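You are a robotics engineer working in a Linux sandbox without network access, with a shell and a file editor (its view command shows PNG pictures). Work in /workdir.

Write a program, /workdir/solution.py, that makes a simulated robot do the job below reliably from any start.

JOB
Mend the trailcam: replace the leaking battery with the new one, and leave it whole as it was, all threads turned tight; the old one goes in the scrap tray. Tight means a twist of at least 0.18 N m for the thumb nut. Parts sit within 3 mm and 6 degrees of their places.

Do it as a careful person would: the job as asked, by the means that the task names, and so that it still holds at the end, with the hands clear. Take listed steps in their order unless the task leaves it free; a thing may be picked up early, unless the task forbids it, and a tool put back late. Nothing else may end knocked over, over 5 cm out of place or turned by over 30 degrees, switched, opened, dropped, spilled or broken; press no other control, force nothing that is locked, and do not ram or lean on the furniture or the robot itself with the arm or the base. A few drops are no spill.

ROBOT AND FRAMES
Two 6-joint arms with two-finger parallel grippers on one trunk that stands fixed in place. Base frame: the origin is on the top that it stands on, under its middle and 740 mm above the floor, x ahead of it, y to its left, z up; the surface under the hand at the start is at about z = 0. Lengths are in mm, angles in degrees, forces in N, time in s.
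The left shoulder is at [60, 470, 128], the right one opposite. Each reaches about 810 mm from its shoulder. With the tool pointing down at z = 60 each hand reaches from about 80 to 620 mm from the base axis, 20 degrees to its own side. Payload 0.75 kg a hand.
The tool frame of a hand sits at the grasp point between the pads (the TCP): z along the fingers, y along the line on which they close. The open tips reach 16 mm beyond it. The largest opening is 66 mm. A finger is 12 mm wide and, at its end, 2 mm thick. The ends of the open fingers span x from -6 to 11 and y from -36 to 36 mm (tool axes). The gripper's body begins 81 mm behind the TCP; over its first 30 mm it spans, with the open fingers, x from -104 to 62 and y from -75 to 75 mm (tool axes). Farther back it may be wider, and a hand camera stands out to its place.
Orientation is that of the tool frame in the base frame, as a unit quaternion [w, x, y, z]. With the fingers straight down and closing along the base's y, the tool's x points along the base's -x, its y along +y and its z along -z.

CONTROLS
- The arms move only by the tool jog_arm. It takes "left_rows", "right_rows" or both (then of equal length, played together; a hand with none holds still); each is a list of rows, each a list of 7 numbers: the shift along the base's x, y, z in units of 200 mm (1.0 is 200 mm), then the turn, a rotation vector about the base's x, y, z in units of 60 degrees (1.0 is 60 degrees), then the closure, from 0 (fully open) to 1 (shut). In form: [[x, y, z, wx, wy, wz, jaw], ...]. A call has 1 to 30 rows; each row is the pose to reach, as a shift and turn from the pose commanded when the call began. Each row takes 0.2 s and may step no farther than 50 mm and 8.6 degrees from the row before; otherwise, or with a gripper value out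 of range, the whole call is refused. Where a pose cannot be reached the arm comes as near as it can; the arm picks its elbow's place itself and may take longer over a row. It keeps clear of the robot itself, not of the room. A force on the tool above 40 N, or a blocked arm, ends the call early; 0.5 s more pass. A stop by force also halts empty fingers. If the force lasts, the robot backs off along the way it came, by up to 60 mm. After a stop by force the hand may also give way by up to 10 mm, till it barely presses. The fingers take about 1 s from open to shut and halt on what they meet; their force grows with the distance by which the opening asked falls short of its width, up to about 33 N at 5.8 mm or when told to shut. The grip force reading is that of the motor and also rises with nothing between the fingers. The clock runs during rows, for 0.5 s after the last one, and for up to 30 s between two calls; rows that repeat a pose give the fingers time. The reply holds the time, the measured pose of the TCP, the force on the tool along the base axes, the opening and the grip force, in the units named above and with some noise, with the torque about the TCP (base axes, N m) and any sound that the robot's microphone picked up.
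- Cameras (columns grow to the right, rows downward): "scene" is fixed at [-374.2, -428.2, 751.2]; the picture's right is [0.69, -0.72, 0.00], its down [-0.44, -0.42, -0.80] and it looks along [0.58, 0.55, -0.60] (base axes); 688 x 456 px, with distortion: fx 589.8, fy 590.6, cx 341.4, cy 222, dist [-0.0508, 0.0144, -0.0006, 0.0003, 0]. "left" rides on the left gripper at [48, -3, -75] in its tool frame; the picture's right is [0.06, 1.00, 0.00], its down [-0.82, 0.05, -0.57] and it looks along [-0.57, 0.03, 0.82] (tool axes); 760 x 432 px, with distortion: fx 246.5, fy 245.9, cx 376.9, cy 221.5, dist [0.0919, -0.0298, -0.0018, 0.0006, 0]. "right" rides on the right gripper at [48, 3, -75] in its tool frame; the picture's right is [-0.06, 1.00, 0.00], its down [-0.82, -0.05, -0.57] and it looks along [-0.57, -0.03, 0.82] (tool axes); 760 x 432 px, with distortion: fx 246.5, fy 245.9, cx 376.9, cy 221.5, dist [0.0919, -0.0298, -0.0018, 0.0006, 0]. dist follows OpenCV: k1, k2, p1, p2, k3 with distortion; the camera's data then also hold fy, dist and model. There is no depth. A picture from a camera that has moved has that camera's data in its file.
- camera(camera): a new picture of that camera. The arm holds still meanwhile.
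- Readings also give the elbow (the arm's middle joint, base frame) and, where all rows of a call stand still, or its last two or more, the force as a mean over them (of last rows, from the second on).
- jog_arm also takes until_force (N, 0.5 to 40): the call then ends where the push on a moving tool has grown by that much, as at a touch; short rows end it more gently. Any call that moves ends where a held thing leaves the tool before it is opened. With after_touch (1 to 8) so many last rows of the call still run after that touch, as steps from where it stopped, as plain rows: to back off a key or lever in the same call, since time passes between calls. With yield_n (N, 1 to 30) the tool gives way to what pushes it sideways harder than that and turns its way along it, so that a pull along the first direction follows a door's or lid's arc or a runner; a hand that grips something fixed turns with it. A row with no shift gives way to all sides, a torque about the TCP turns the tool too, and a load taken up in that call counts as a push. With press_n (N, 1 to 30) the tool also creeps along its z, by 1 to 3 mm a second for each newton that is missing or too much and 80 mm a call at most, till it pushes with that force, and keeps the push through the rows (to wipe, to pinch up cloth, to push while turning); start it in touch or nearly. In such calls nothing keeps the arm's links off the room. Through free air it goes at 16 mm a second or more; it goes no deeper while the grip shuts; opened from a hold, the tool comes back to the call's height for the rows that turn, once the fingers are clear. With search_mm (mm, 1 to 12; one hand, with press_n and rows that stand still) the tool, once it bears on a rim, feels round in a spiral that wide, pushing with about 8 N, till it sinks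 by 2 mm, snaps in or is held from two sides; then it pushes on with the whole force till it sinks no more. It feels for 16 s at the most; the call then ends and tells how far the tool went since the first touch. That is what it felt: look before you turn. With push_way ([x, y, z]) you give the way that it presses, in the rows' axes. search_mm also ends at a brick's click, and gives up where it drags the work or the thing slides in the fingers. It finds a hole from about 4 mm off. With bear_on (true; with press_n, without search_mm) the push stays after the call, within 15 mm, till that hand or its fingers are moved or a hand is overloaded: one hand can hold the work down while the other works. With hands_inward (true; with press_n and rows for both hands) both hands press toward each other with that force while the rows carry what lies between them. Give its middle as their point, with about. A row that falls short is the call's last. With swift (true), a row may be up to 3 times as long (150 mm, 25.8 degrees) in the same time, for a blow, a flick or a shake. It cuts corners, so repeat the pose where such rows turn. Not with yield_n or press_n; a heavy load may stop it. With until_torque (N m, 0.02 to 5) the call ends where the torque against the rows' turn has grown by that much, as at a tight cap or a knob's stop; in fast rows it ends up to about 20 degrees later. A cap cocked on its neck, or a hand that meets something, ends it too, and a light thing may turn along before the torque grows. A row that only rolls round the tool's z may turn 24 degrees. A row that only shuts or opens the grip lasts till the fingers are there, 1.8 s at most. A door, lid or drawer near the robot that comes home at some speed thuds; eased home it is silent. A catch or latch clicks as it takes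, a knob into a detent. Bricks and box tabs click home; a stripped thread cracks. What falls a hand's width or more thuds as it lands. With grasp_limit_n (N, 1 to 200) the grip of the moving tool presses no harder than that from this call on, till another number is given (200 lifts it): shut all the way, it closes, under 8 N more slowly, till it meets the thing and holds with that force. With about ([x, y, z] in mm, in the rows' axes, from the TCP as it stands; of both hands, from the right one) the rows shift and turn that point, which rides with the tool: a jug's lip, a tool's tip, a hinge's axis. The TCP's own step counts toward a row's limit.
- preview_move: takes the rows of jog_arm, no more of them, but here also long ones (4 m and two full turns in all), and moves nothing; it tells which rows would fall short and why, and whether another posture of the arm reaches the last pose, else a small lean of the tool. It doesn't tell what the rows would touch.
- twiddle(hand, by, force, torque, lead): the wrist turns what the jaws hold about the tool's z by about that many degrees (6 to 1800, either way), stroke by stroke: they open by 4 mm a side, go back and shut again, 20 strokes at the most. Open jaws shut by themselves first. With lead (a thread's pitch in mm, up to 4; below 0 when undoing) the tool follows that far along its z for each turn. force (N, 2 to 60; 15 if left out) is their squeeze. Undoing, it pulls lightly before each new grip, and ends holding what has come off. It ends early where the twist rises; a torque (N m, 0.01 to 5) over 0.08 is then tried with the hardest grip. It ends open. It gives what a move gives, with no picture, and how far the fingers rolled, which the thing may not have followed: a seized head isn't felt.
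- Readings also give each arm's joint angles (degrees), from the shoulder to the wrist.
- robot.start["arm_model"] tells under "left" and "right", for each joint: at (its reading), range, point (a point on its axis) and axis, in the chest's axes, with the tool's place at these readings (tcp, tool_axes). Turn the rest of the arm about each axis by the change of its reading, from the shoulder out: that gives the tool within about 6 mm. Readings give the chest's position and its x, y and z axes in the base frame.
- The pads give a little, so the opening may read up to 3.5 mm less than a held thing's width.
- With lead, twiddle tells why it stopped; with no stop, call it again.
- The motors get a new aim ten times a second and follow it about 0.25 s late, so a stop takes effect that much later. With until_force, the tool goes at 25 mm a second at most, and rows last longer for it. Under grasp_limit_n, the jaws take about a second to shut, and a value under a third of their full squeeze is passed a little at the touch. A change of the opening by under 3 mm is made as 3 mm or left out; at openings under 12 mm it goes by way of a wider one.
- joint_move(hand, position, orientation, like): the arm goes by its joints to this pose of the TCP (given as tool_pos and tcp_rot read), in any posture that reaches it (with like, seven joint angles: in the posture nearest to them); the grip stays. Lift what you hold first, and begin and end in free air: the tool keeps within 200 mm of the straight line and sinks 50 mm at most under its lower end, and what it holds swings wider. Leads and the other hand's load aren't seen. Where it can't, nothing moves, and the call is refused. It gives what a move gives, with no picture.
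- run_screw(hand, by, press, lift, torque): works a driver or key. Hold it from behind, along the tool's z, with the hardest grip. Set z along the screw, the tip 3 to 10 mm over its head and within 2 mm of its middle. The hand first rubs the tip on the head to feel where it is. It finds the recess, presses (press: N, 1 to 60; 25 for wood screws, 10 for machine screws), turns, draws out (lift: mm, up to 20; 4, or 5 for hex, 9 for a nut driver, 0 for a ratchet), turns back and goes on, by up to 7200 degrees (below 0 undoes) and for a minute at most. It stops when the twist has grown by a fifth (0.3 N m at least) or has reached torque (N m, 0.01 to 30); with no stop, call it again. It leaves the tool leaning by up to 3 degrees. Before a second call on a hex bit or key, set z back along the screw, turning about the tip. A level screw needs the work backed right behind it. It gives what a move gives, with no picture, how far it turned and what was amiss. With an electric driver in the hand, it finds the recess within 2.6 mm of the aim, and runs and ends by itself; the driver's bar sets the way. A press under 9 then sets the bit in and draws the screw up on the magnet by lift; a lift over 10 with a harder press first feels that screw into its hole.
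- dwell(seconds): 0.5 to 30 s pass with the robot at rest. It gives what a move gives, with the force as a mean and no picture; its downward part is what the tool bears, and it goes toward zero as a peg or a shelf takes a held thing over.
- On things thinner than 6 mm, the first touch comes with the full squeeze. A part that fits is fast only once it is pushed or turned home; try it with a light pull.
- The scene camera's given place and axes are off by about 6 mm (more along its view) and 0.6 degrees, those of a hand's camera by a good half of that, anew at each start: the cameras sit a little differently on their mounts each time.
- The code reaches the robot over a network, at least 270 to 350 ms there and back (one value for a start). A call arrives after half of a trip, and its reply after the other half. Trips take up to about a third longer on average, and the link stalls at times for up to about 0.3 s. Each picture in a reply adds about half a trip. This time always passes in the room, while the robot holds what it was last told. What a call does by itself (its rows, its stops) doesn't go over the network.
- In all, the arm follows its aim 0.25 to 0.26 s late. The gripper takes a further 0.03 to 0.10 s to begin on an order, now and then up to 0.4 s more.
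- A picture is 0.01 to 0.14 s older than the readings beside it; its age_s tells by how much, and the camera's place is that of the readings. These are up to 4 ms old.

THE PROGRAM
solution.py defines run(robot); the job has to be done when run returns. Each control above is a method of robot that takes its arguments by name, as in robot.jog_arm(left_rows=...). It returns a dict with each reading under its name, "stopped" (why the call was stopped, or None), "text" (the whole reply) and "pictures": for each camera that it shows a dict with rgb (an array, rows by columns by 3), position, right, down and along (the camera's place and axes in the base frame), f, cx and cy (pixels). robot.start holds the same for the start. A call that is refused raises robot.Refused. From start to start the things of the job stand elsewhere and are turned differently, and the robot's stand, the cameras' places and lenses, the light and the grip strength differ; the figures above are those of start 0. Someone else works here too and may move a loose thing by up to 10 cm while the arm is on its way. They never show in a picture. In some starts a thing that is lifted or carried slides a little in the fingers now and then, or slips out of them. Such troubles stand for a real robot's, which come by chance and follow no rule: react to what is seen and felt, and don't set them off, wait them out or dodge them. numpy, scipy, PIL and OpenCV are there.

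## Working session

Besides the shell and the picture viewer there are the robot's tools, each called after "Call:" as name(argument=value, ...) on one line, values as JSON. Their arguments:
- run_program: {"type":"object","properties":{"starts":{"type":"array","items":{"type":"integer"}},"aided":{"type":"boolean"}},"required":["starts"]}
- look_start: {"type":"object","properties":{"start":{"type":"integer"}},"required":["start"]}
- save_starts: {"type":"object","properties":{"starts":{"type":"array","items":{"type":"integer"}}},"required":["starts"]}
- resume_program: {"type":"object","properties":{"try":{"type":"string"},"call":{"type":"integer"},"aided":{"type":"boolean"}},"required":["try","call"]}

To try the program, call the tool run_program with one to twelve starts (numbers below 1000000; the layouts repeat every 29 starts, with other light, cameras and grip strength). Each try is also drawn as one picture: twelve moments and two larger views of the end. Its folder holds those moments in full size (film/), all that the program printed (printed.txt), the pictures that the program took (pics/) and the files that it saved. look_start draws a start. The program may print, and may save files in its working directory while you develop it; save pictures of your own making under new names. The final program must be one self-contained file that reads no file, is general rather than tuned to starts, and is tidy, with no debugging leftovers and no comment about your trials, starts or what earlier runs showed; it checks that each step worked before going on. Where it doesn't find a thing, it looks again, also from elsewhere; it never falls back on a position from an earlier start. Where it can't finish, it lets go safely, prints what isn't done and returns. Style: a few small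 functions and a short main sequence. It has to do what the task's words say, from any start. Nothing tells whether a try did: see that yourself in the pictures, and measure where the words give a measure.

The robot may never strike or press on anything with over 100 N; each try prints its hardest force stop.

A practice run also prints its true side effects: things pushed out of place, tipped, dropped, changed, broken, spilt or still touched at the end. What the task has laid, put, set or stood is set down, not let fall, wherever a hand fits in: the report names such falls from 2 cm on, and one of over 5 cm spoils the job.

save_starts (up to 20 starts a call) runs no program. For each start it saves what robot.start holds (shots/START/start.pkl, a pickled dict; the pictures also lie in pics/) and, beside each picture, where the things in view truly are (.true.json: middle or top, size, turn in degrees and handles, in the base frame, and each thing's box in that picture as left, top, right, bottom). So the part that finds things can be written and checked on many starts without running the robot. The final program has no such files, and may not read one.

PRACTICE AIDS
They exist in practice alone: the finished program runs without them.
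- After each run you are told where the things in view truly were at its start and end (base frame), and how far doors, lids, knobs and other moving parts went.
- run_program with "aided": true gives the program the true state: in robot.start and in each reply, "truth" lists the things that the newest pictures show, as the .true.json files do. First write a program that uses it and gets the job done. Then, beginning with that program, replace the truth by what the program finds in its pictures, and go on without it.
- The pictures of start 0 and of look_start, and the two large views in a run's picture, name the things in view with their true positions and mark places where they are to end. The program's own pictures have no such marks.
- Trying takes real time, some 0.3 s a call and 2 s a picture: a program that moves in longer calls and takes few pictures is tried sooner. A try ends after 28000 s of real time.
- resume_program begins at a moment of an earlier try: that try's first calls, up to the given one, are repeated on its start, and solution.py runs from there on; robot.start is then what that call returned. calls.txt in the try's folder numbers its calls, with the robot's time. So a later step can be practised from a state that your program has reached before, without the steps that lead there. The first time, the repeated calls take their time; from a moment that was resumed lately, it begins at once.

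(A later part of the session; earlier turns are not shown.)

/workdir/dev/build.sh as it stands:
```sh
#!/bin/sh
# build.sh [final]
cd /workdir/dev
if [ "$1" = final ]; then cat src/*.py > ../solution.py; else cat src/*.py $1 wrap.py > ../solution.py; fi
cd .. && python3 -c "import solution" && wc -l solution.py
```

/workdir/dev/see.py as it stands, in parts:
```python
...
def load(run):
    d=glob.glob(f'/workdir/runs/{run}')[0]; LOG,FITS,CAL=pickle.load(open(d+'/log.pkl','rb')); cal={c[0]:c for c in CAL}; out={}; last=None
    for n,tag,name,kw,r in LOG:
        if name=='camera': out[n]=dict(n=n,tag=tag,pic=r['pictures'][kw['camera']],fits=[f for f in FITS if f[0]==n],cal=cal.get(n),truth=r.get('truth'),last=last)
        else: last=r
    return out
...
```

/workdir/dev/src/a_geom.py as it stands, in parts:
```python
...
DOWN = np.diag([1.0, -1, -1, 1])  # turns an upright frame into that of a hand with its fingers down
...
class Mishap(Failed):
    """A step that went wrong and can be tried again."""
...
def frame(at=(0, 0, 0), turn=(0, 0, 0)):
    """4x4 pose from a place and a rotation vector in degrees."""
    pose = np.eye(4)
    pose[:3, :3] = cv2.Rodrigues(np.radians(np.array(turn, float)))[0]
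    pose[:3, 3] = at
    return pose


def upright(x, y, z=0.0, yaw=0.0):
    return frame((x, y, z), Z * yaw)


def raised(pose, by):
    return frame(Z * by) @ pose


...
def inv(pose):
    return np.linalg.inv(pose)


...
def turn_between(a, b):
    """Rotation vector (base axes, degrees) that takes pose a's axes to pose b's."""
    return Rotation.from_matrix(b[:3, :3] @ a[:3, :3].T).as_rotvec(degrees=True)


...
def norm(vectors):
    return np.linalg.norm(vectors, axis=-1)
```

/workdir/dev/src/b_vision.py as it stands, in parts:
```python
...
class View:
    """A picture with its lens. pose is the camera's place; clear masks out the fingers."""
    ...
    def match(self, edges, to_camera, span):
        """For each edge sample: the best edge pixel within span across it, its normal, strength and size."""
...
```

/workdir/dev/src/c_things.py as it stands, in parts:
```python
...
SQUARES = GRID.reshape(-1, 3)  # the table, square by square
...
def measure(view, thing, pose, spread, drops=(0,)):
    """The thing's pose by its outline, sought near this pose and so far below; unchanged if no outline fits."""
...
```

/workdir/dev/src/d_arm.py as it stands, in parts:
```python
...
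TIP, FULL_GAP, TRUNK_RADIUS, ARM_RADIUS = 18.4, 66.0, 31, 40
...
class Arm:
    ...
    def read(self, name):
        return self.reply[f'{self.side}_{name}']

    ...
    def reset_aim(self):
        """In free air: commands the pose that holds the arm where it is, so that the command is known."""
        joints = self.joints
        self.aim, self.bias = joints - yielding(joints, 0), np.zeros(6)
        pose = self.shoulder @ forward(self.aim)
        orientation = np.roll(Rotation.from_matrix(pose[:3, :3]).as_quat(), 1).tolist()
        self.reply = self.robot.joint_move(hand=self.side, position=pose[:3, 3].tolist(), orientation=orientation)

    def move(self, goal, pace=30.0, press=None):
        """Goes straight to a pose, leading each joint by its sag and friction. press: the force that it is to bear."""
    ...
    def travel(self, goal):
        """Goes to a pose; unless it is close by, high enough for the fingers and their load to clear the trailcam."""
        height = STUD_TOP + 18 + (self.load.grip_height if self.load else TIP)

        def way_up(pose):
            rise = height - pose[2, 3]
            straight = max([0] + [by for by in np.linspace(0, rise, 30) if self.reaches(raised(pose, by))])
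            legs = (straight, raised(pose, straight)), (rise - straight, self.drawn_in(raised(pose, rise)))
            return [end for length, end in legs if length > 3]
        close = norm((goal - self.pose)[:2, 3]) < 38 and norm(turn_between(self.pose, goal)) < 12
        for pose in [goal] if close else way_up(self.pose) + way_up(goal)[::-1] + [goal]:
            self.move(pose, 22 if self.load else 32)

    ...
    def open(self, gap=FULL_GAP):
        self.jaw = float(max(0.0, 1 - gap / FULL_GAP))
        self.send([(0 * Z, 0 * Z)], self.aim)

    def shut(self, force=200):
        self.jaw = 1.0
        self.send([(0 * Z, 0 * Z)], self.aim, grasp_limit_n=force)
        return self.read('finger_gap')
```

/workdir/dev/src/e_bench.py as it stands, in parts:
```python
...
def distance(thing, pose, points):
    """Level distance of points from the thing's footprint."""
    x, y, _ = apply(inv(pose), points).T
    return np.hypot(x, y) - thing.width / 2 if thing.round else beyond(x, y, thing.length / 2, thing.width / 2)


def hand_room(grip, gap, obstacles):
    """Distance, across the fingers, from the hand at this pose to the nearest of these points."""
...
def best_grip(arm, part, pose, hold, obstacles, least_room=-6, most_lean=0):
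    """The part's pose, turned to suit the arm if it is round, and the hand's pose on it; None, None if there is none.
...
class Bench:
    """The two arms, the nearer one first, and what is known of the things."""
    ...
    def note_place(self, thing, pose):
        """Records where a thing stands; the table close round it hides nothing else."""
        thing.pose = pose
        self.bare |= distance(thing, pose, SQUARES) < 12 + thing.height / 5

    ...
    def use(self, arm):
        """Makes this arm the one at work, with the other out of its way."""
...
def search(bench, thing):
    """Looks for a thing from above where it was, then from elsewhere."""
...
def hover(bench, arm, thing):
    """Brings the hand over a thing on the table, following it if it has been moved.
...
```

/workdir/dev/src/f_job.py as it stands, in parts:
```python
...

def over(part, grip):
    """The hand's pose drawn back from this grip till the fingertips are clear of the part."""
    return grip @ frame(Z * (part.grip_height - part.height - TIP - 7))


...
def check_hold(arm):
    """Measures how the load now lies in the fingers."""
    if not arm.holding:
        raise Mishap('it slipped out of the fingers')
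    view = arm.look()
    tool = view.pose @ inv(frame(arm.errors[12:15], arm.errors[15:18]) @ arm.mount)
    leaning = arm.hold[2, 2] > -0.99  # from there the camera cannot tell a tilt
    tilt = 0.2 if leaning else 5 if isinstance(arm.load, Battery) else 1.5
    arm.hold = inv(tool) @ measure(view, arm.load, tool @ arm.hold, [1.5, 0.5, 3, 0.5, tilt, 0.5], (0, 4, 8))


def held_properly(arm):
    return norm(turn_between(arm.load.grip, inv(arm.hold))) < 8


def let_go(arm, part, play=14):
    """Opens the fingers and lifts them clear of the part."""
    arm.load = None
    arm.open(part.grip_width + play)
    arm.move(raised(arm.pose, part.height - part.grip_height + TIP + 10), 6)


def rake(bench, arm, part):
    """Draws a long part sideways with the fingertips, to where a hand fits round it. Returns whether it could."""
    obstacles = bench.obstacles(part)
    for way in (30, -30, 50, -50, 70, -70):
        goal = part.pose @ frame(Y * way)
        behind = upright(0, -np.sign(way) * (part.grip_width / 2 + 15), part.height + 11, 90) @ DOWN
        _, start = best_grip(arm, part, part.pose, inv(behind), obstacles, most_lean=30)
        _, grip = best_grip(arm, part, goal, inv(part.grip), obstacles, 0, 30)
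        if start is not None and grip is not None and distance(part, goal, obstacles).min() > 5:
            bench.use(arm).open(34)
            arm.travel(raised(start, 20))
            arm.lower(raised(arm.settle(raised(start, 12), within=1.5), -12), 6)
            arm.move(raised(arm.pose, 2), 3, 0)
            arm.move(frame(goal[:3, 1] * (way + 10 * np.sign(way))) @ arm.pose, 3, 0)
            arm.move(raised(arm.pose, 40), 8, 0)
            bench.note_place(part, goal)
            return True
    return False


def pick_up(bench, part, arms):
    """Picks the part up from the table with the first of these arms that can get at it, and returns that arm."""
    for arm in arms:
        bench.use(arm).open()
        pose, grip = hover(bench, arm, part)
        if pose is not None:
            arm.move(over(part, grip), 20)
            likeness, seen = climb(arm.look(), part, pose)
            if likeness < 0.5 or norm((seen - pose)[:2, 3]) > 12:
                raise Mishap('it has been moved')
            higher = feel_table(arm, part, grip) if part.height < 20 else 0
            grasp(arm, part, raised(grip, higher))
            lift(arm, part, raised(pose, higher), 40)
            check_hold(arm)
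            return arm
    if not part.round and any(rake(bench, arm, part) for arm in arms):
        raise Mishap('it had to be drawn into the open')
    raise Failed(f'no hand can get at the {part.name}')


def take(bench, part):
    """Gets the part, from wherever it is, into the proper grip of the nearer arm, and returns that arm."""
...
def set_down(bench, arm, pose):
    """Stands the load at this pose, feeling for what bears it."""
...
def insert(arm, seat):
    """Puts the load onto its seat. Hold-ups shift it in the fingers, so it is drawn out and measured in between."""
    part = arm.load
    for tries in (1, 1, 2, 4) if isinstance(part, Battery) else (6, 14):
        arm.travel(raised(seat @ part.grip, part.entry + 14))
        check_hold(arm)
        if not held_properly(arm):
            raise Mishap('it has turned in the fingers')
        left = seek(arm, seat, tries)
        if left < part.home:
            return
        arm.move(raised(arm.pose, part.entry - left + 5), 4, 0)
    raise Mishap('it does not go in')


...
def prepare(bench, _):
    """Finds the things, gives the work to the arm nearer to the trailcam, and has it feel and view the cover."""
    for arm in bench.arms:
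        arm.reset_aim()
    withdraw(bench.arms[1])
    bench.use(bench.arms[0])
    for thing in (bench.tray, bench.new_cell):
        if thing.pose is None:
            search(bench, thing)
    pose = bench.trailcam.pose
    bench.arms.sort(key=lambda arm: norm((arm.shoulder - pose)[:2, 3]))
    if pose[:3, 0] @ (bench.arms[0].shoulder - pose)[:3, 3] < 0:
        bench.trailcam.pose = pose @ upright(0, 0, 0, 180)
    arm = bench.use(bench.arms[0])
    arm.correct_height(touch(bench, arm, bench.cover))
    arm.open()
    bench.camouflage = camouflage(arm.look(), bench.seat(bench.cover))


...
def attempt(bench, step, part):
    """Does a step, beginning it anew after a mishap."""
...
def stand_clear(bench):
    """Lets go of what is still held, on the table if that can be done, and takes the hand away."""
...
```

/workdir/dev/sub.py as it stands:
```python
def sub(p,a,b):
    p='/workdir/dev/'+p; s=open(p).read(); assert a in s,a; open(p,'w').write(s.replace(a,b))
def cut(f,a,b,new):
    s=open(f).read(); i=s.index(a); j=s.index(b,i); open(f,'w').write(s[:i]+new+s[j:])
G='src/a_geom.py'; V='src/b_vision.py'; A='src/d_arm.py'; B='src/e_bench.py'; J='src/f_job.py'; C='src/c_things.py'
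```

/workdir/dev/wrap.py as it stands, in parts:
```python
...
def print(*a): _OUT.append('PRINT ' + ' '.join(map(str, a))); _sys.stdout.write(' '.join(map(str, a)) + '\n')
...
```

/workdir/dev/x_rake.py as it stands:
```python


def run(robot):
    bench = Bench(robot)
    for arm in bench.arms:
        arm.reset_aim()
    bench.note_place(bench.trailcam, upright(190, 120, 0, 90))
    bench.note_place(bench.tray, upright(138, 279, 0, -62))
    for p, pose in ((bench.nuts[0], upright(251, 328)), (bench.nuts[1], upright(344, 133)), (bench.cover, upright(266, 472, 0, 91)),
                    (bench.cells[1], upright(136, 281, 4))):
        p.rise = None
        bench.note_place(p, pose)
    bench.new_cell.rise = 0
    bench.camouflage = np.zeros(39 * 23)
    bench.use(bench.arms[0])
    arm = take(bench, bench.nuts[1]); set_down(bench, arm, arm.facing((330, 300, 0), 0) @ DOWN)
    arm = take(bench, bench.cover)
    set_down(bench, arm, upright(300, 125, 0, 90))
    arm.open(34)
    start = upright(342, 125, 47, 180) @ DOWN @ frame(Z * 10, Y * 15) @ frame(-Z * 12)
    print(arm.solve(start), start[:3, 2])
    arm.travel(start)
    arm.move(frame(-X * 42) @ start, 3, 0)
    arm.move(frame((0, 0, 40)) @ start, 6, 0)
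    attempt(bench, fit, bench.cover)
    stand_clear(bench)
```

```bash
cd /workdir/dev; cat > t_hold.py <<'EOF'
import glob, pickle, re, collections
exec(''.join(open(f).read() for f in sorted(glob.glob('/workdir/dev/src/*.py'))))
np.set_printoptions(precision=1, suppress=True, linewidth=200)
class R: start = None
count = 0; slid = collections.defaultdict(list)
for d in sorted(glob.glob('/workdir/runs/039_*') + glob.glob('/workdir/runs/04[135]_*'), reverse=True):
    log, fits, cal = pickle.load(open(d + '/log.pkl', 'rb'))
    cal = {c[0]: c for c in cal}; log = {e[0]: e for e in log}
    for l in open(d + '/out.txt'):
        m = re.match(r'(\d+) \S*check_hold/look', l)
        if m: n = int(m[1])
        m = re.search(r'# check_hold (.*?) \[', l)
        if m:
            _, side, errors, _, mount, cam, clear, hold = cal[n]
            pic = log[n][4]['pictures'][side]; pic['rgb'] = cv2.imdecode(pic['rgb'], 1); v = View(pic); v.pose = cam; v.clear = np.unpackbits(clear).reshape(v.clear.shape)
            part = [p for p in Bench(R).parts if p.name == m[1]][0]
            if hold[2, 2] > -0.9: continue
            tool = cam @ inv(frame(errors[12:15], errors[15:18]) @ mount)
            tilt = 0.2 if hold[2, 2] > -0.99 else 5 if isinstance(part, Battery) else 1.5
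            a, b = (inv(tool) @ measure(v, part, tool @ hold, [1.5, 0.5, 3, 0.5, tilt, 0.5], drops) for drops in ((0, 4, 8), np.arange(0, part.height + TIP + 4 - part.grip_height, 4)))
            count += 1; slid[part.name].append(-(part.grip @ b)[2, 3])
            if abs(a - b).max() > 0.5 or np.allclose(b, hold): print(d[-12:], n, part.name, (part.grip @ a)[:3, 3], (part.grip @ b)[:3, 3], turn_between(np.eye(4), part.grip @ b), 'nofit' * np.allclose(b, hold))
print(count)
for k, v in slid.items(): print(k, len(v), np.sort(v)[-12:])
EOF
time python3 t_hold.py
```

```text
045_start173 85 cover [-1.2 -0.1  1.5] [ -0.5  -0.1 -19.3] [ 0.4 -1.2 -0.1] 
043_start177 270 leaking battery [-0.7  0.3 -1.2] [-0.7  0.3 -1.2] [0.  0.1 0. ] nofit
043_start173 276 leaking battery [-0.7 -0.1 -0.2] [-0.7 -0.1 -0.2] [-0.2  0.1 -0.1] nofit
041_start169 318 leaking battery [ 3.1  0.2 24.7] [ 3.1  0.2 24.7] [ 0. 20. -0.] nofit
041_start169 323 leaking battery [ 3.3  0.5 25.4] [ 3.3  0.5 25.4] [ 0.1 20.   0. ] nofit
041_start168 304 new battery [-7.2 -0.3 -0.9] [-7.2 -0.3 -0.9] [-0.1 14.9 -0.1] nofit
041_start167 273 leaking battery [-0.5 -1.  -0.6] [-0.5 -1.  -0.6] [-0.1 -0.1 -0.1] nofit
041_start166 281 leaking battery [ 0.1  0.2 -0.8] [ 0.1  0.2 -0.8] [ 0.2  0.1 -0.1] nofit
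041_start160 272 leaking battery [ 0.  -0.8 -0.2] [ 0.  -0.8 -0.2] [-0.1  0.  -0. ] nofit
039_start158 289 leaking battery [ 0.2 -0.4  0.1] [ 0.2 -0.4  0.1] [-0.  0. -0.] nofit
039_start150 391 cover [1.9 0.4 0.9] [2.6 0.4 0.9] [ 0.1 -0.9  0.2] 
039_start137 279 leaking battery [-0.7 -0.1 -0.7] [-0.7 -0.1 -0.7] [-0.1  0.1 -0. ] nofit
415
thumb nut 160 [3.2 3.2 3.4 3.4 3.5 3.5 3.8 4.5 4.5 4.7 5.8 6.3]
cover 80 [ 0.7  0.7  0.7  0.9  0.9  2.9  3.9  4.6  5.5  5.9  6.1 19.3]
contact bar 78 [1.2 1.3 1.4 1.4 1.4 1.6 1.6 1.6 1.7 1.7 1.9 3. ]
leaking battery 29 [0.1 0.2 0.2 0.2 0.2 0.5 0.6 0.7 0.8 1.2 1.2 1.2]
new battery 68 [0.8 0.8 0.8 0.8 0.9 0.9 1.3 1.6 1.7 2.  2.5 3.8]
real	1m4.195s
user	1m3.213s
sys	0m0.876s
```

```bash
cd /workdir/dev; cat > e_tmp.py <<'EOF'
from sub import *
sub(J, '''    return grip @ frame(Z * (part.grip_height - part.height - TIP - 7))
''', '''    return grip @ frame(-Z * (overlap(part) + 7))
''')
sub(J, '''def over(part, grip):''', '''def overlap(part):
    """How far the fingertips reach down the part's sides in its proper grip."""
    return part.height - part.grip_height + TIP


def over(part, grip):''')
sub(J, '''    arm.hold = inv(tool) @ measure(view, arm.load, tool @ arm.hold, [1.5, 0.5, 3, 0.5, tilt, 0.5], (0, 4, 8))
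''', '''    slides = np.arange(0, overlap(arm.load) + 4, 4)
    arm.hold = inv(tool) @ measure(view, arm.load, tool @ arm.hold, [1.5, 0.5, 3, 0.5, tilt, 0.5], slides)
''')
sub(J, '''    return norm(turn_between(arm.load.grip, inv(arm.hold))) < 8
''', '''    return norm(turn_between(arm.load.grip, inv(arm.hold))) < 8 and (inv(arm.hold) - arm.load.grip)[2, 3] < 11
''')
sub(J, "raised(arm.pose, part.height - part.grip_height + TIP + 10)", "raised(arm.pose, overlap(part) + 10)")
sub(J, "'it has turned in the fingers'", "'it has shifted in the fingers'")
sub(A, "(self.load.grip_height if self.load else TIP)", "(max(self.load.grip_height, self.hold[2, 3]) if self.load else TIP)")
EOF
python3 e_tmp.py; ./build.sh x_rake.py
```

```text
1538 solution.py
```

Call:
resume_program(try="044_start173", call=559, aided=true)

```text
start 173: the program ran to its end; ended at 1883 s after 289 calls; force stops 0; side effects: none; picture: runs/046_start173/film.png
truly, at the start (base frame, mm): new battery middle [165.0, -163.0, 25.0], turned -155.0 degrees; top cover middle [190.0, 120.0, 145.0], turned -90.0 degrees; thumb nut middle [190.0, 176.0, 174.0], turned -90.0 degrees; thumb nut middle [190.0, 64.0, 174.0], turned -90.0 degrees; cam scrap top [138.0, 281.0, 4.0], turned -62.0 degrees; leaflet middle [488.0, 403.0, 133.0], turned -81.0 degrees; scrap tray middle [138.0, 281.0, 13.0], turned -62.0 degrees; mug middle [548.0, -393.0, 48.0], turned -60.0 degrees
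truly, at the end (base frame, mm): battery middle [190.0, 150.0, 122.0], turned -90.0 degrees; battery middle [190.0, 90.0, 122.0], turned -90.0 degrees; new battery middle [190.0, 120.0, 122.0], turned 152.0 degrees; contact bar middle [191.0, 120.0, 153.0], turned -90.0 degrees; top cover middle [264.0, 124.0, 20.0], turned -90.0 degrees; thumb nut middle [251.0, 328.0, 9.0], turned 18.0 degrees; thumb nut middle [330.0, 300.0, 9.0], turned 31.0 degrees; leaking battery middle [136.0, 281.0, 29.0], turned -122.0 degrees; cam scrap top [138.0, 279.0, 4.0], turned -62.0 degrees; scrap tray middle [138.0, 279.0, 13.0], turned -62.0 degrees; leaflet middle [488.0, 403.0, 133.0], turned -81.0 degrees; mug middle [548.0, -393.0, 48.0], turned -60.0 degrees
[-45.81  31.53  80.91 -10.12  79.69 -37.34] [-0.26  0.   -0.97]
fit cover: it had to be drawn into the open
fit cover: it had to be drawn into the open
fit cover: it had to be drawn into the open
fit cover: it had to be drawn into the open
fit cover: it had to be drawn into the open
Traceback (most recent call last):
  File "solution.py", line 1525, in run
    try: _run(_Robot(robot))
         ~~~~^^^^^^^^^^^^^^^
  File "solution.py", line 1447, in run
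    attempt(bench, fit, bench.cover)
    ~~~~~~~^^^^^^^^^^^^^^^^^^^^^^^^^
  File "solution.py", line 1395, in attempt
    raise Failed(f'the {part.name} could not be handled')
<run_path>.Failed: the cover could not be handled
```

```bash
cd /workdir; awk '/rake\/open/{f=1} f{print; n++} n>44{exit}' runs/046_start173/out.txt | cut -c1-170 | sed 's/ dq .*press/ press/'
```

```text
158 fit/take/pick_up/rake/open t=1564.5 l p=[272.1, 422.8, 321.8] j7=-5.4 F=[-0.8, -0.5, -2.4] Tz=0.07 gap=33.8/0.1 
159 take/pick_up/rake/travel/move t=1568.6 l p=[292.3, 260.5, 258.4] j7=-71.9 F=[-8.0, 5.4, -4.6] Tz=-0.02 gap=33.8/0.0 
160 take/pick_up/rake/travel/move t=1572.7 l p=[309.4, 126.8, 210.7] j7=-134.8 F=[3.4, -5.2, 4.3] Tz=-0.02 gap=33.8/0.1 
      # move to [307.3 124.3 213.4] err [ 0.3 -0.6  0. ] press None
161 take/pick_up/rake/travel/move t=1575.2 l p=[308.7, 127.3, 69.7] j7=-139.7 F=[1.1, -0.9, 0.3] Tz=-0.02 gap=33.8/0.0 
      # move to [307.3 124.3  71.6] err [1.1 0.2 0.8] press None
162 take/pick_up/rake/settle/move t=1576.9 l p=[308.2, 127.8, 62.0] j7=-139.8 F=[-2.0, 2.7, -1.1] Tz=0.06 gap=33.8/0.1 
      # move to [307.3 124.3  63.6] err [0.7 0.7 1.1] press None
      # settle bias [ 0.18  0.24 -0.15 -0.04  0.11  0.2 ] slack [0.26 0.59 0.4  0.11 0.25 0.1 ]
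163 take/pick_up/rake/lower/move t=1579.0 l p=[308.2, 126.6, 59.5] j7=-140.2 F=[-1.3, 0.8, -1.2] Tz=0.01 gap=33.8/0.0 
      # move to [307.7 124.3  61.6] err [ 0.4 -0.5  0.5] press 0.0
164 take/pick_up/rake/lower/move t=1581.1 l p=[308.4, 128.1, 56.6] j7=-140.3 F=[-2.7, 3.4, -1.6] Tz=0.06 gap=33.8/0.1 
      # move to [307.7 124.3  59.2] err [0.7 1.  0.1] press 0.0
165 take/pick_up/rake/lower/move t=1583.2 l p=[308.0, 126.2, 55.7] j7=-140.3 F=[-0.7, 0.2, 0.2] Tz=0.08 gap=33.8/0.1 
      # move to [307.7 124.3  56.3] err [ 0.3 -0.9  2.1] press 0.0
166 take/pick_up/rake/lower/move t=1585.4 l p=[307.5, 127.7, 52.2] j7=-140.3 F=[-0.7, 0.4, 0.2] Tz=-0.03 gap=33.8/0.1 
      # move to [307.7 124.3  55.4] err [-0.2  0.6 -0.5] press 2.2
167 take/pick_up/rake/lower/move t=1587.5 l p=[307.9, 128.0, 49.1] j7=-140.4 F=[-2.1, 3.0, -1.1] Tz=0.04 gap=33.8/0.1 
      # move to [307.7 124.3  51.9] err [ 0.3  1.  -0.1] press 0.4
168 take/pick_up/rake/lower/move t=1589.7 l p=[308.2, 126.7, 47.4] j7=-140.6 F=[-2.7, 1.9, -1.4] Tz=0.03 gap=33.8/0.0 
      # move to [307.7 124.3  48.8] err [ 0.6 -0.3  1.3] press 0.0
169 take/pick_up/rake/lower/move t=1591.9 l p=[307.6, 128.0, 45.1] j7=-140.6 F=[-0.2, 0.8, -0.3] Tz=-0.06 gap=33.8/0.0 
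      # move to [307.7 124.3  47.1] err [0.  1.  0.7] press 1.0
170 take/pick_up/rake/lower/move t=1594.0 l p=[307.8, 127.1, 42.2] j7=-140.7 F=[-3.7, 3.5, -0.1] Tz=0.0 gap=33.8/0.0 
      # move to [307.7 124.3  44.7] err [0.3 0.1 0.1] press 1.0
171 take/pick_up/rake/lower/move t=1596.1 l p=[308.1, 126.7, 39.4] j7=-140.9 F=[3.8, -4.7, 1.1] Tz=-0.08 gap=33.8/0.1 
      # move to [307.7 124.3  41.8] err [ 0.6 -0.3  0.2] press 0.1
      # lower left -9.5
172 fit/take/pick_up/rake/move t=1597.8 l p=[307.4, 127.5, 39.8] j7=-141.0 F=[-0.5, 1.6, -2.2] Tz=0.0 gap=33.8/0.1 
      # move to [308.3 124.   44.1] err [-0.7  0.8 -1.6] press 0
173 fit/take/pick_up/rake/move t=1602.2 l p=[349.0, 129.1, 40.4] j7=-143.9 F=[-6.6, 7.0, -1.5] Tz=0.04 gap=33.8/0.0 
      # move to [347.6 124.7  42.4] err [1.8 2.  0.9] press 0
174 fit/take/pick_up/rake/move t=1604.6 l p=[350.4, 131.3, 77.2] j7=-142.9 F=[3.4, -3.4, -1.2] Tz=-0.01 gap=33.8/0.1 
      # move to [349.4 126.7  83.4] err [ 0.9  2.  -3.2] press 0
PRINT fit cover: it had to be drawn into the open
175 recover/open t=1605.9 l p=[350.1, 131.2, 77.6] j7=-142.9 F=[-5.2, 4.1, -4.7] Tz=0.0 gap=38.9/0.2 
176 recover/move t=1610.4 l p=[352.7, 132.3, 134.1] j7=-141.4 F=[7.1, -6.5, 1.3] Tz=-0.03 gap=38.9/0.1 
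      # move to [350.  128.6 140.6] err [ 2.   0.9 -3.5] press 0
177 recover/reset_aim t=1611.7 l p=[353.1, 132.7, 134.2] j7=-141.4 F=[-2.0, 2.1, -1.6] Tz=0.02 gap=38.9/0.0 
178 fit/take/pick_up/open t=1613.2 l p=[353.0, 132.5, 134.4] j7=-141.4 F=[-0.5, 0.8, -1.2] Tz=-0.01 gap=65.9/0.2 
179 take/pick_up/hover/travel/move t=1615.4 l p=[354.1, 133.7, 210.3] j7=-138.5 F=[-1.8, 0.9, -2.7] Tz=0.03 gap=65.9/0.0 
      # move to [352.3 129.8 213.4] err [ 0.4  1.1 -0.1] press None
180 take/pick_up/hover/travel/move t=1620.9 l p=[294.7, 146.5, 211.0] j7=-41.2 F=[5.0, -7.8, 2.8] Tz=0.0 gap=65.9/0.0 
      # move to [293.3 144.3 213.4] err [-0.9 -1.  -0. ] press None
181 take/pick_up/hover/travel/move t=1623.0 l p=[295.6, 148.4, 135.9] j7=-41.2 F=[-0.9, 1.7, -1.1] Tz=0.0 gap=65.9/0.1 
```

```bash
cd /workdir/dev; cat > e_tmp.py <<'EOF'
from sub import *
sub(J, '''        behind = upright(0, -np.sign(way) * (part.grip_width / 2 + 15), part.height + 11, 90) @ DOWN
        _, start = best_grip(arm, part, part.pose, inv(behind), obstacles, most_lean=30)
''', '''        behind = part.pose @ upright(0, -np.sign(way) * (part.grip_width / 2 + 12), part.height + 11, 90)
        _, start = best_grip(arm, part, behind, DOWN, obstacles, most_lean=45)
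''')
EOF
python3 e_tmp.py; cat > t_rake.py <<'EOF'
import glob
exec(''.join(open(f).read() for f in sorted(glob.glob('/workdir/dev/src/*.py'))))
class R: start = None
def plan(bench, arm, part):
    obstacles = bench.obstacles(part)
    if best_grip(arm, part, part.pose, inv(part.grip), obstacles, most_lean=30)[0] is not None: return 'g'
    for way in (30, -30, 50, -50, 70, -70):
        goal = part.pose @ frame(Y * way)
        behind = part.pose @ upright(0, -np.sign(way) * (part.grip_width / 2 + 12), part.height + 11, 90)
        _, start = best_grip(arm, part, behind, DOWN, obstacles, most_lean=45)
        _, grip = best_grip(arm, part, goal, inv(part.grip), obstacles, 0, 30)
        if start is not None and grip is not None and distance(part, goal, obstacles).min() > 5:
            return f'r{way}/{np.degrees(np.arccos(-start[2, 2])):.0f}/{hand_room(start, 34, obstacles):.0f}'
    return '-'
for cam in ((190, 120), (290, 120), (140, -30)):
  for name in ('bar', 'cover'):
    b = Bench(R); b.bare[:] = SQUARES[:, 0] < cam[0] + 400; b.note_place(b.trailcam, upright(*cam, 0, 90))
    for p in (*b.nuts, b.cover): p.rise = None
    part = getattr(b, name); part.rise = None
    for side in (1, -1):
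        out = []
        for d in range(int(45 + part.width / 2) + 2, 106, 6):
            part.pose = upright(cam[0] + side * d, cam[1] + 20, 0, 90)
            out.append(f'{d}:' + ','.join(plan(b, a, part) for a in b.arms))
        print(cam, name, side, *out)
EOF
python3 t_rake.py
```

```text
(190, 120) bar 1 56:r-50/45/5,- 62:r-50/45/11,- 68:r-50/45/16,- 74:r-30/45/37,- 80:r-30/30/9,- 86:r-30/30/14,- 92:r-30/30/19,- 98:g,g 104:g,g
(190, 120) bar -1 56:r50/45/4,- 62:r50/45/9,- 68:r50/45/15,- 74:r30/45/20,- 80:r30/45/35,- 86:r30/30/9,- 92:r30/30/35,- 98:g,- 104:g,-
(190, 120) cover 1 73:r-30/45/5,- 79:r-30/45/10,- 85:r-30/45/16,- 91:r-30/30/11,- 97:g,g 103:g,g
(190, 120) cover -1 73:r30/45/3,- 79:r30/45/8,- 85:r30/45/14,- 91:r30/45/19,- 97:g,- 103:g,-
(290, 120) bar 1 56:r-50/45/4,- 62:r-50/45/9,- 68:r-50/45/15,- 74:r-30/45/20,- 80:r-30/30/7,- 86:r-30/30/12,- 92:r-30/30/17,- 98:g,- 104:g,-
(290, 120) bar -1 56:r50/45/5,- 62:r50/45/11,- 68:r50/45/16,- 74:r30/45/35,- 80:r30/45/35,- 86:r30/30/9,- 92:r30/30/35,- 98:g,g 104:g,g
(290, 120) cover 1 73:r-50/45/3,- 79:r-30/45/8,- 85:r-30/45/14,- 91:r-30/30/11,- 97:r-30/30/24,- 103:g,-
(290, 120) cover -1 73:r30/45/5,- 79:r30/45/10,- 85:r30/45/16,- 91:r30/45/21,- 97:g,g 103:g,g
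(140, -30) bar 1 56:r-50/45/4,r-50/45/4 62:r-50/45/9,r-50/45/9 68:r-50/45/15,r-50/45/15 74:r-30/45/20,r-30/45/20 80:r-30/30/7,r-30/30/7 86:r-30/30/12,r-30/30/12 92:r-30/30/17,r-30/30/17 98:g,g 104:g,g
(140, -30) bar -1 56:-,- 62:-,- 68:-,- 74:-,- 80:-,- 86:-,- 92:-,- 98:-,- 104:-,-
(140, -30) cover 1 73:r-50/45/3,r-50/45/3 79:r-30/45/8,r-30/45/8 85:r-30/45/14,r-30/45/14 91:r-30/30/11,r-30/30/11 97:r-30/30/24,r-30/30/24 103:g,g
(140, -30) cover -1 73:-,- 79:-,- 85:-,- 91:-,- 97:-,- 103:-,-
```

```bash
cd /workdir/dev; tail -1 ../runs/046_start173/calls.txt; cat > x_rake.py <<'EOF'


def run(robot):
    bench = Bench(robot)
    for arm in bench.arms:
        arm.reset_aim()
    bench.note_place(bench.trailcam, upright(190, 120, 0, 90))
    bench.note_place(bench.tray, upright(138, 279, 0, -62))
    for p, pose in ((bench.nuts[0], upright(251, 328)), (bench.nuts[1], upright(330, 300)), (bench.cover, upright(264, 124, 0, 90)),
                    (bench.cells[1], upright(136, 281, 4))):
        p.rise = None
        bench.note_place(p, pose)
    bench.new_cell.rise = 0
    bench.camouflage = np.zeros(39 * 23)
    bench.use(bench.arms[0])
    attempt(bench, fit, bench.cover)
    attempt(bench, remove, bench.cover)
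    arm = take(bench, bench.bar)
    set_down(bench, arm, upright(300, 125, 0, 90))
    arm.open(34)
    start = upright(325, 125, 19, 180) @ DOWN @ frame(Z * 10, Y * 30) @ frame(-Z * 12)
    arm.travel(start)
    arm.move(frame(-X * 62) @ start, 3, 0)
    arm.move(frame((0, 0, 40)) @ start, 6, 0)
    attempt(bench, fit, bench.bar)
    stand_clear(bench)
EOF
./build.sh x_rake.py
```

```text
848 1883.2 s jog_arm
1538 solution.py
```

Call:
resume_program(try="046_start173", call=848, aided=true)

```text
start 173: the program ran to its end; ended at 2410 s after 239 calls; force stops 1, the hardest at 47 N; side effects: cam bridge is still touched; picture: runs/047_start173/film.png
truly, at the start (base frame, mm): new battery middle [165.0, -163.0, 25.0], turned -155.0 degrees; top cover middle [190.0, 120.0, 145.0], turned -90.0 degrees; thumb nut middle [190.0, 176.0, 174.0], turned -90.0 degrees; thumb nut middle [190.0, 64.0, 174.0], turned -90.0 degrees; cam scrap top [138.0, 281.0, 4.0], turned -62.0 degrees; leaflet middle [488.0, 403.0, 133.0], turned -81.0 degrees; scrap tray middle [138.0, 281.0, 13.0], turned -62.0 degrees; mug middle [548.0, -393.0, 48.0], turned -60.0 degrees
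truly, at the end (base frame, mm): battery middle [190.0, 150.0, 122.0], turned -90.0 degrees; battery middle [190.0, 90.0, 122.0], turned -90.0 degrees; new battery middle [190.0, 120.0, 122.0], turned 152.0 degrees; contact bar middle [302.0, 119.0, 46.0], turned -90.0 degrees; top cover middle [323.0, 123.0, 20.0], turned -90.0 degrees; thumb nut middle [251.0, 328.0, 9.0], turned 18.0 degrees; thumb nut middle [330.0, 300.0, 9.0], turned 31.0 degrees; leaking battery middle [136.0, 281.0, 29.0], turned -122.0 degrees; cam scrap top [138.0, 279.0, 4.0], turned -62.0 degrees; scrap tray middle [138.0, 279.0, 13.0], turned -62.0 degrees; leaflet middle [488.0, 403.0, 133.0], turned -81.0 degrees; mug middle [548.0, -393.0, 48.0], turned -60.0 degrees
fit cover: it had to be drawn into the open
fit cover: the fingers came down on something
 try: _run(_Robot(robot))
         ~~~~^^^^^^^^^^^^^^^
  File "solution.py", line 1441, in run
    set_down(bench, arm, upright(300, 125, 0, 90))
    ~~~~~~~~^^^^^^^^^^^^^^^^^^^^^^^^^^^^^^^^^^^^^^
  File "solution.py", line 1138, in set_down
    arm.move(raised(goal, 12), 8)
    ~~~~~~~~^^^^^^^^^^^^^^^^^^^^^
  File "solution.py", line 1495, in _new
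    r = old(*a, **k); t = say(r, *a, **k)
  File "solution.py", line 604, in move
    self.send([((pose - origin)[:3, 3], turn_between(origin, pose)) for pose in map(forward, part)], part[-1])
    ~~~~~~~~~^^^^^^^^^^^^^^^^^^^^^^^^^^^^^^^^^^^^^^^^^^^^^^^^^^^^^^^^^^^^^^^^^^^^^^^^^^^^^^^^^^^^^^^^^^^^^^^^^
  File "solution.py", line 577, in send
    raise Mishap(stopped)
<run_path>.Mishap: stopped in row 5 (left hand): the force on the tool passed its limit at 47 N (the readings are from after the stop); the commanded pose is now the measured one
```

```bash
cd /workdir; grep -n "PRINT\|T ('top cover\|# hover\|lower left" runs/047_start173/out.txt | cut -c1-170 | head -60; awk '/rake\/move/{f=1} f{print; n++} /PRINT.*came down/{exit}' runs/047_start173/out.txt | cut -c1-170 | sed 's/ dq .*press/ press/'; tail -32 runs/047_start173/out.txt | head -18 | cut -c1-170
```

```text
13:      T ('top cover', '[264.0, 124.0, 20.0]', -90.0, 0)
228:      # hover left cover None grip None
369:      # hover right cover None grip None
414:      # lower left -2.4
418:      T ('top cover', '[289.0, 122.0, 20.0]', -91.0, 0)
422:PRINT fit cover: it had to be drawn into the open
441:      # hover left cover [291.3 123.3   0. ] yaw 89.0 z [0. 0. 1.] grip [291.3 123.3  35. ] yaw 89.0 z [ 0.  0. -1.]
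454:PRINT fit cover: the fingers came down on something
468:      # hover left cover [292.5 123.6   0. ] yaw 89.5 z [0. 0. 1.] grip [292.5 123.6  35. ] yaw 89.5 z [ 0.  0. -1.]
491:      T ('top cover', '[290.0, 122.0, 20.0]', -91.0, 0)
493:      T ('top cover', '[292.0, 120.0, 62.0]', -91.0, 0)
505:      T ('top cover', '[296.0, 120.0, 215.0]', -91.0, 1)
508:      T ('top cover', '[190.0, 120.0, 214.0]', -91.0, 0)
511:      T ('top cover', '[190.0, 118.0, 210.0]', -91.0, 0)
523:      T ('top cover', '[190.0, 121.0, 199.0]', -90.0, 0)
527:      T ('top cover', '[189.0, 120.0, 197.0]', -90.0, 0)
530:      T ('top cover', '[189.0, 120.0, 196.0]', -90.0, 0)
533:      T ('top cover', '[189.0, 120.0, 192.0]', -90.0, 0)
536:      T ('top cover', '[190.0, 121.0, 190.0]', -90.0, 0)
539:      T ('top cover', '[190.0, 122.0, 186.0]', -90.0, 0)
542:      T ('top cover', '[190.0, 120.0, 181.0]', -90.0, 0)
545:      T ('top cover', '[190.0, 121.0, 175.0]', -90.0, 0)
548:      T ('top cover', '[190.0, 121.0, 169.0]', -90.0, 0)
551:      T ('top cover', '[190.0, 120.0, 166.0]', -90.0, 0)
554:      T ('top cover', '[190.0, 121.0, 163.0]', -90.0, 0)
557:      T ('top cover', '[189.0, 121.0, 159.0]', -90.0, 0)
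560:      T ('top cover', '[189.0, 121.0, 158.0]', -90.0, 0)
563:      T ('top cover', '[189.0, 121.0, 154.0]', -90.0, 0)
566:      T ('top cover', '[189.0, 121.0, 149.0]', -90.0, 0)
569:      T ('top cover', '[190.0, 121.0, 145.0]', -90.0, 0)
575:      # lower left 1.1
577:      T ('top cover', '[190.0, 121.0, 146.0]', -90.0, 0)
602:      # lower left 0.3
620:      T ('top cover', '[189.0, 121.0, 145.0]', -90.0, 0)
622:      T ('top cover', '[190.0, 121.0, 204.0]', -90.0, 0)
625:      T ('top cover', '[190.0, 121.0, 215.0]', -90.0, 0)
628:      T ('top cover', '[324.0, 125.0, 215.0]', -90.0, 1)
631:      T ('top cover', '[322.0, 125.0, 60.0]', -90.0, 0)
643:      T ('top cover', '[320.0, 126.0, 31.0]', -90.0, 1)
646:      T ('top cover', '[320.0, 127.0, 28.0]', -90.0, 1)
649:      T ('top cover', '[321.0, 126.0, 24.0]', -90.0, 1)
652:      T ('top cover', '[321.0, 126.0, 21.0]', -90.0, 1)
655:      T ('top cover', '[322.0, 126.0, 20.0]', -90.0, 0)
658:      T ('top cover', '[322.0, 125.0, 20.0]', -90.0, 0)
660:      # lower left 2.0
706:      T ('top cover', '[323.0, 123.0, 20.0]', -90.0, 0)
707:PRINT  try: _run(_Robot(robot))
129 fit/take/pick_up/rake/move t=2185.8 l p=[235.1, 125.1, 49.9] j7=34.1 F=[7.7, -7.7, 1.2] Tz=-0.2 gap=33.8/0.4 
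      # move to [237.  124.4  50.1] err [-0.3 -2.4  1. ] press 0
130 fit/take/pick_up/rake/move t=2190.1 l p=[271.0, 120.8, 51.4] j7=34.0 F=[1.8, -1.5, 1.9] Tz=-0.05 gap=33.8/0.1 
      T ('top cover', '[289.0, 122.0, 20.0]', -91.0, 0)
      # move to [276.8 122.   51.1] err [-4.1 -3.4  1.9] press 0
131 fit/take/pick_up/rake/move t=2192.7 l p=[267.6, 118.3, 90.0] j7=37.1 F=[5.7, -5.6, -0.3] Tz=-0.1 gap=33.8/0.0 
      # move to [272.7 118.6  93.1] err [-4.3 -2.5 -1.2] press 0
PRINT fit cover: it had to be drawn into the open
132 recover/open t=2193.8 l p=[267.6, 118.3, 90.0] j7=37.0 F=[4.4, -5.8, -0.4] Tz=-0.09 gap=38.9/0.1 
133 recover/move t=2198.3 l p=[265.8, 116.1, 149.2] j7=42.4 F=[3.5, -3.2, 0.1] Tz=-0.04 gap=38.9/0.1 
      # move to [268.4 116.1 151.9] err [-3.2 -2.  -0.5] press 0
134 recover/reset_aim t=2199.4 l p=[265.8, 116.1, 149.2] j7=42.4 F=[1.5, -2.4, -1.7] Tz=0.02 gap=38.9/0.0 
135 fit/take/pick_up/open t=2201.0 l p=[265.8, 116.1, 149.3] j7=42.4 F=[1.8, -2.1, -1.2] Tz=0.03 gap=65.9/0.1 
136 take/pick_up/hover/travel/move t=2203.2 l p=[269.0, 116.6, 210.4] j7=49.0 F=[2.6, -2.0, -1.5] Tz=-0.02 gap=65.9/0.1 
      # move to [265.2 114.1 213.4] err [ 1.7  1.  -0.6] press None
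137 take/pick_up/hover/travel/move t=2207.2 l p=[283.3, 133.1, 208.5] j7=-3.4 F=[11.2, -14.1, 4.1] Tz=-0.03 gap=65.9/0.1 
138 take/pick_up/hover/travel/move t=2211.0 l p=[295.4, 145.7, 207.8] j7=-41.1 F=[-2.5, 2.1, -3.3] Tz=0.0 gap=65.9/0.0 
      # move to [294.  144.  213.4] err [-1.4 -0.5 -2.3] press None
139 take/pick_up/hover/travel/move t=2213.1 l p=[295.3, 146.6, 130.3] j7=-41.4 F=[-1.5, 0.3, -2.1] Tz=-0.02 gap=65.9/0.1 
      # move to [294. 144. 135.] err [ 0.   0.1 -1.6] press None
140 fit/take/pick_up/hover/look PICTURE left
      # sightings cover 0.93 [291. 123.] 89; 0.92 [292. 123.] 89; 0.33 [104. 121.] 68
      # best_sighting cover green 0.92 [291.3 123.3   0. ] yaw 89.0 z [0. 0. 1.]
      # spot cover True [291.3 123.3   0. ] yaw 89.0 z [0. 0. 1.]
      # fit share 0.55 n 252 x [ 0.37 -0.31  0.78  0.    0.35 -0.37]
      # camouflage n 897 as is 1.00 reversed -0.62
      # hover left cover [291.3 123.3   0. ] yaw 89.0 z [0. 0. 1.] grip [291.3 123.3  35. ] yaw 89.0 z [ 0.  0. -1.]
141 fit/take/pick_up/move t=2216.3 l p=[289.5, 124.7, 62.6] j7=-39.8 F=[-0.4, -0.9, -2.0] Tz=0.01 gap=65.9/0.0 
      # move to [291.3 123.3  65.4] err [-1.7 -1.3 -0.1] press None
142 fit/take/pick_up/look PICTURE left
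      # climb cover 0.86 shift 2.8
143 fit/take/pick_up/grasp/open t=2218.0 l p=[290.1, 125.1, 62.7] j7=-39.9 F=[0.4, 0.0, -2.8] Tz=0.01 gap=65.9/0.0 
144 take/pick_up/grasp/settle/move t=2219.7 l p=[291.4, 126.6, 61.7] j7=-40.5 F=[2.4, -3.5, -1.2] Tz=-0.02 gap=65.9/0.1 
      # move to [291.3 123.3  65.4] err [ 0.2  0.6 -0.9] press None
      # settle bias [ 0.03 -0.13 -0.13  0.03  0.09 -0.1 ] slack [0.18 0.64 0.63 0.13 0.24 0.21]
145 fit/take/pick_up/grasp/move t=2222.2 l p=[292.2, 121.6, 50.9] j7=-43.4 F=[-2.5, 7.0, 21.5] Tz=-0.38 gap=65.9/0.1 
      # move to [291.3 123.4  35. ] err [ 1.4 -4.4 18.8] press None
146 fit/take/pick_up/grasp/move t=2224.6 l p=[292.4, 121.1, 51.1] j7=-43.5 F=[-1.3, 5.4, 24.3] Tz=-0.52 gap=65.9/0.1 
      # move to [291.3 123.4  35. ] err [ 1.6 -4.9 19. ] press None
PRINT fit cover: the fingers came down on something
236 set_down/travel/move t=2403.6 l p=[302.2, 128.4, 219.9] j7=-39.9 F=[-5.4, 8.9, -5.8] Tz=0.03 gap=13.0/33.0 
      T ('contact bar', '[300.0, 125.0, 202.0]', -90.0, 0)
      # move to [300.4 125.  221. ] err [-1.1  1.5  2.1] dq [-0.16 -0.28 -0.    0.33  0.39 -0.16] press None
237 set_down/travel/move t=2407.0 l p=[299.9, 129.0, 63.9] j7=-40.1 F=[-2.0, 3.2, -1.5] Tz=0.01 gap=13.0/32.9 
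      T ('contact bar', '[298.0, 126.0, 47.0]', -90.0, 0)
      # move to [300.4 125.   66. ] err [-0.3  1.4  0.7] dq [ 0.05 -0.18  0.14  0.08  0.23 -0.02] press None
238 set_down/check_hold/look PICTURE left
      # fit share 0.94 n 110 x [-0.   -0.63  2.35 -0.03 -0.57  0.25]
      # fit share 0.94 n 110 x [-0.   -0.63  2.35 -0.03 -0.57  0.25]
      # fit share 0.94 n 110 x [-0.   -0.63  2.35 -0.03 -0.57  0.25]
      # check_hold contact bar [-0.05 -0.24  0.31] [ 0.   -0.4   0.16]
239 set_down/move t=2409.6 l p=[304.1, 120.6, 61.4] j7=-40.5 F=[-2.4, 2.7, 0.3] Tz=-0.03 gap=13.0/32.7 {'stopped': 'stopped in row 5 (left hand): the force on the tool pa
      T ('contact bar', '[303.0, 118.0, 46.0]', -90.0, 1)
      T ('top cover', '[323.0, 123.0, 20.0]', -90.0, 0)
PRINT  try: _run(_Robot(robot))
         ~~~~^^^^^^^^^^^^^^^
  File "solution.py", line 1441, in run
    set_down(bench, arm, upright(300, 125, 0, 90))
```

```bash
cd /workdir/dev; cat > e_tmp.py <<'EOF'
from sub import *
sub(J, '''    if not part.round and any(rake(bench, arm, part) for arm in arms):
        raise Mishap('it had to be drawn into the open')
''', '')
sub(J, '''        pose, grip = hover(bench, arm, part)
        if pose is not None:
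''', '''        pose, grip = hover(bench, arm, part)
        cramped = pose is None or hand_room(grip, FULL_GAP, bench.obstacles(part)) < 5
        if cramped and not part.round and rake(bench, arm, part):
            pose, grip = hover(bench, arm, part)
        if pose is not None:
''')
sub(J, "obstacles, 0, 30)\n        if start", "obstacles, 15, 30)\n        if start")
sub(J, "            bench.use(arm).open(34)\n", "            arm.open(34)\n")
sub(J, "            bench.note_place(part, goal)\n", "            arm.open()\n            bench.note_place(part, goal)\n")
EOF
python3 e_tmp.py; sed -n '/^def rake/,/^def take(/p' src/f_job.py; grep -n "let_go/move" ../runs/047_start173/out.txt | tail -2 | cut -c1-80; cat > x_rake.py <<'EOF'


def run(robot):
    bench = Bench(robot)
    for arm in bench.arms:
        arm.reset_aim()
    bench.note_place(bench.trailcam, upright(190, 120, 0, 90))
    bench.note_place(bench.tray, upright(138, 279, 0, -62))
    for p, pose in ((bench.nuts[0], upright(251, 328)), (bench.nuts[1], upright(330, 300)), (bench.cover, upright(322, 125, 0, 90)),
                    (bench.cells[1], upright(136, 281, 4))):
        p.rise = None
        bench.note_place(p, pose)
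    bench.new_cell.rise = 0
    bench.camouflage = np.zeros(39 * 23)
    bench.use(bench.arms[0])
    arm = take(bench, bench.cover)
    set_down(bench, arm, upright(266, 472, 0, 91))
    arm = take(bench, bench.bar)
    set_down(bench, arm, upright(305, 125, 0, 90))
    arm.open(34)
    start = upright(330, 125, 19, 180) @ DOWN @ frame(Z * 10, Y * 30) @ frame(-Z * 12)
    arm.travel(start)
    arm.move(frame(-X * 66) @ start, 3, 0)
    arm.move(frame((0, 0, 40)) @ start, 6, 0)
    arm = take(bench, bench.bar)
    set_down(bench, arm, upright(330, 235, 0, 0))
    cell = bench.new_cell
    cell.grip_height = 53.5; cell.grip = cell.straight = bench.cells[1].grip
    arm = take(bench, cell)
    set_down(bench, arm, upright(305, 110, 0, 90))
    start = upright(305, 80, 62, 90) @ DOWN
    arm.travel(raised(start, 30)); arm.shut(); arm.move(start, 8)
    arm.move(frame(Y * 36) @ start, 3, 0)
    arm.move(raised(start, 60), 8, 0)
    search(bench, cell)
    print(cell.lying, cell.pose)
    stand_clear(bench)
EOF
./build.sh x_rake.py
```

```text
def rake(bench, arm, part):
    """Draws a long part sideways with the fingertips, to where a hand fits round it. Returns whether it could."""
    obstacles = bench.obstacles(part)
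    for way in (30, -30, 50, -50, 70, -70):
        goal = part.pose @ frame(Y * way)
        behind = part.pose @ upright(0, -np.sign(way) * (part.grip_width / 2 + 12), part.height + 11, 90)
        _, start = best_grip(arm, part, behind, DOWN, obstacles, most_lean=45)
        _, grip = best_grip(arm, part, goal, inv(part.grip), obstacles, 15, 30)
        if start is not None and grip is not None and distance(part, goal, obstacles).min() > 5:
            arm.open(34)
            arm.travel(raised(start, 20))
            arm.lower(raised(arm.settle(raised(start, 12), within=1.5), -12), 6)
            arm.move(raised(arm.pose, 2), 3, 0)
            arm.move(frame(goal[:3, 1] * (way + 10 * np.sign(way))) @ arm.pose, 3, 0)
            arm.move(raised(arm.pose, 40), 8, 0)
            arm.open()
            bench.note_place(part, goal)
            return True
    return False


def pick_up(bench, part, arms):
    """Picks the part up from the table with the first of these arms that can get at it, and returns that arm."""
    for arm in arms:
        bench.use(arm).open()
        pose, grip = hover(bench, arm, part)
        cramped = pose is None or hand_room(grip, FULL_GAP, bench.obstacles(part)) < 5
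        if cramped and not part.round and rake(bench, arm, part):
            pose, grip = hover(bench, arm, part)
        if pose is not None:
            arm.move(over(part, grip), 20)
            likeness, seen = climb(arm.look(), part, pose)
            if likeness < 0.5 or norm((seen - pose)[:2, 3]) > 12:
                raise Mishap('it has been moved')
            higher = feel_table(arm, part, grip) if part.height < 20 else 0
            grasp(arm, part, raised(grip, higher))
            lift(arm, part, raised(pose, higher), 40)
            check_hold(arm)
            return arm
    raise Failed(f'no hand can get at the {part.name}')


def take(bench, part):
580:190 fit/let_go/move t=2308.7 l p=[192.4, 124.1, 194.6] j7=-25.9 F=[-0.5, 0.0
664:222 remove/set_down/let_go/move t=2375.8 l p=[324.2, 126.5, 64.8] j7=-43.6 F
1551 solution.py
```

```bash
cd /workdir/dev; sed -i 's/upright(330, 235, 0, 0)/upright(330, -10, 0, 90)/; s/upright(305, 110, 0, 90)/upright(282, 110, 0, 0)/; s/upright(305, 80, 62, 90)/upright(282, 80, 62, 90)/' x_rake.py; sed -i 's/upright(282, 110, 0, 0)/upright(282, 110, 0, 90)/' x_rake.py; ./build.sh x_rake.py
```

```text
1551 solution.py
```

Call:
resume_program(try="047_start173", call=1070, aided=true)

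```text
start 173: the program ran to its end; ended at 2474 s after 44 calls; force stops 0; side effects: none; picture: runs/048_start173/film.png
truly, at the start (base frame, mm): new battery middle [165.0, -163.0, 25.0], turned -155.0 degrees; top cover middle [190.0, 120.0, 145.0], turned -90.0 degrees; thumb nut middle [190.0, 176.0, 174.0], turned -90.0 degrees; thumb nut middle [190.0, 64.0, 174.0], turned -90.0 degrees; cam scrap top [138.0, 281.0, 4.0], turned -62.0 degrees; leaflet middle [488.0, 403.0, 133.0], turned -81.0 degrees; scrap tray middle [138.0, 281.0, 13.0], turned -62.0 degrees; mug middle [548.0, -393.0, 48.0], turned -60.0 degrees
truly, at the end (base frame, mm): battery middle [190.0, 150.0, 122.0], turned -90.0 degrees; battery middle [190.0, 90.0, 122.0], turned -90.0 degrees; new battery middle [190.0, 120.0, 122.0], turned 152.0 degrees; contact bar middle [191.0, 120.0, 153.0], turned -90.0 degrees; top cover middle [322.0, 125.0, 20.0], turned -90.0 degrees; thumb nut middle [251.0, 328.0, 9.0], turned 18.0 degrees; thumb nut middle [330.0, 300.0, 9.0], turned 31.0 degrees; leaking battery middle [136.0, 281.0, 29.0], turned -122.0 degrees; cam scrap top [138.0, 279.0, 4.0], turned -62.0 degrees; scrap tray middle [138.0, 279.0, 13.0], turned -62.0 degrees; mug middle [548.0, -393.0, 48.0], turned -60.0 degrees
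Traceback (most recent call last):
  File "solution.py", line 1538, in run
    try: _run(_Robot(robot))
         ~~~~^^^^^^^^^^^^^^^
  File "solution.py", line 1439, in run
    bench.use(bench.arms[0])
    ~~~~~~~~~^^^^^^^^^^^^^^^
  File "solution.py", line 812, in use
    survey(self, arm)
    ~~~~~~^^^^^^^^^^^
  File "solution.py", line 1508, in _new
    r = old(*a, **k); t = say(r, *a, **k)
  File "solution.py", line 881, in survey
    raise Mishap('the pictures of the trailcam disagree')
<run_path>.Mishap: the pictures of the trailcam disagree
```

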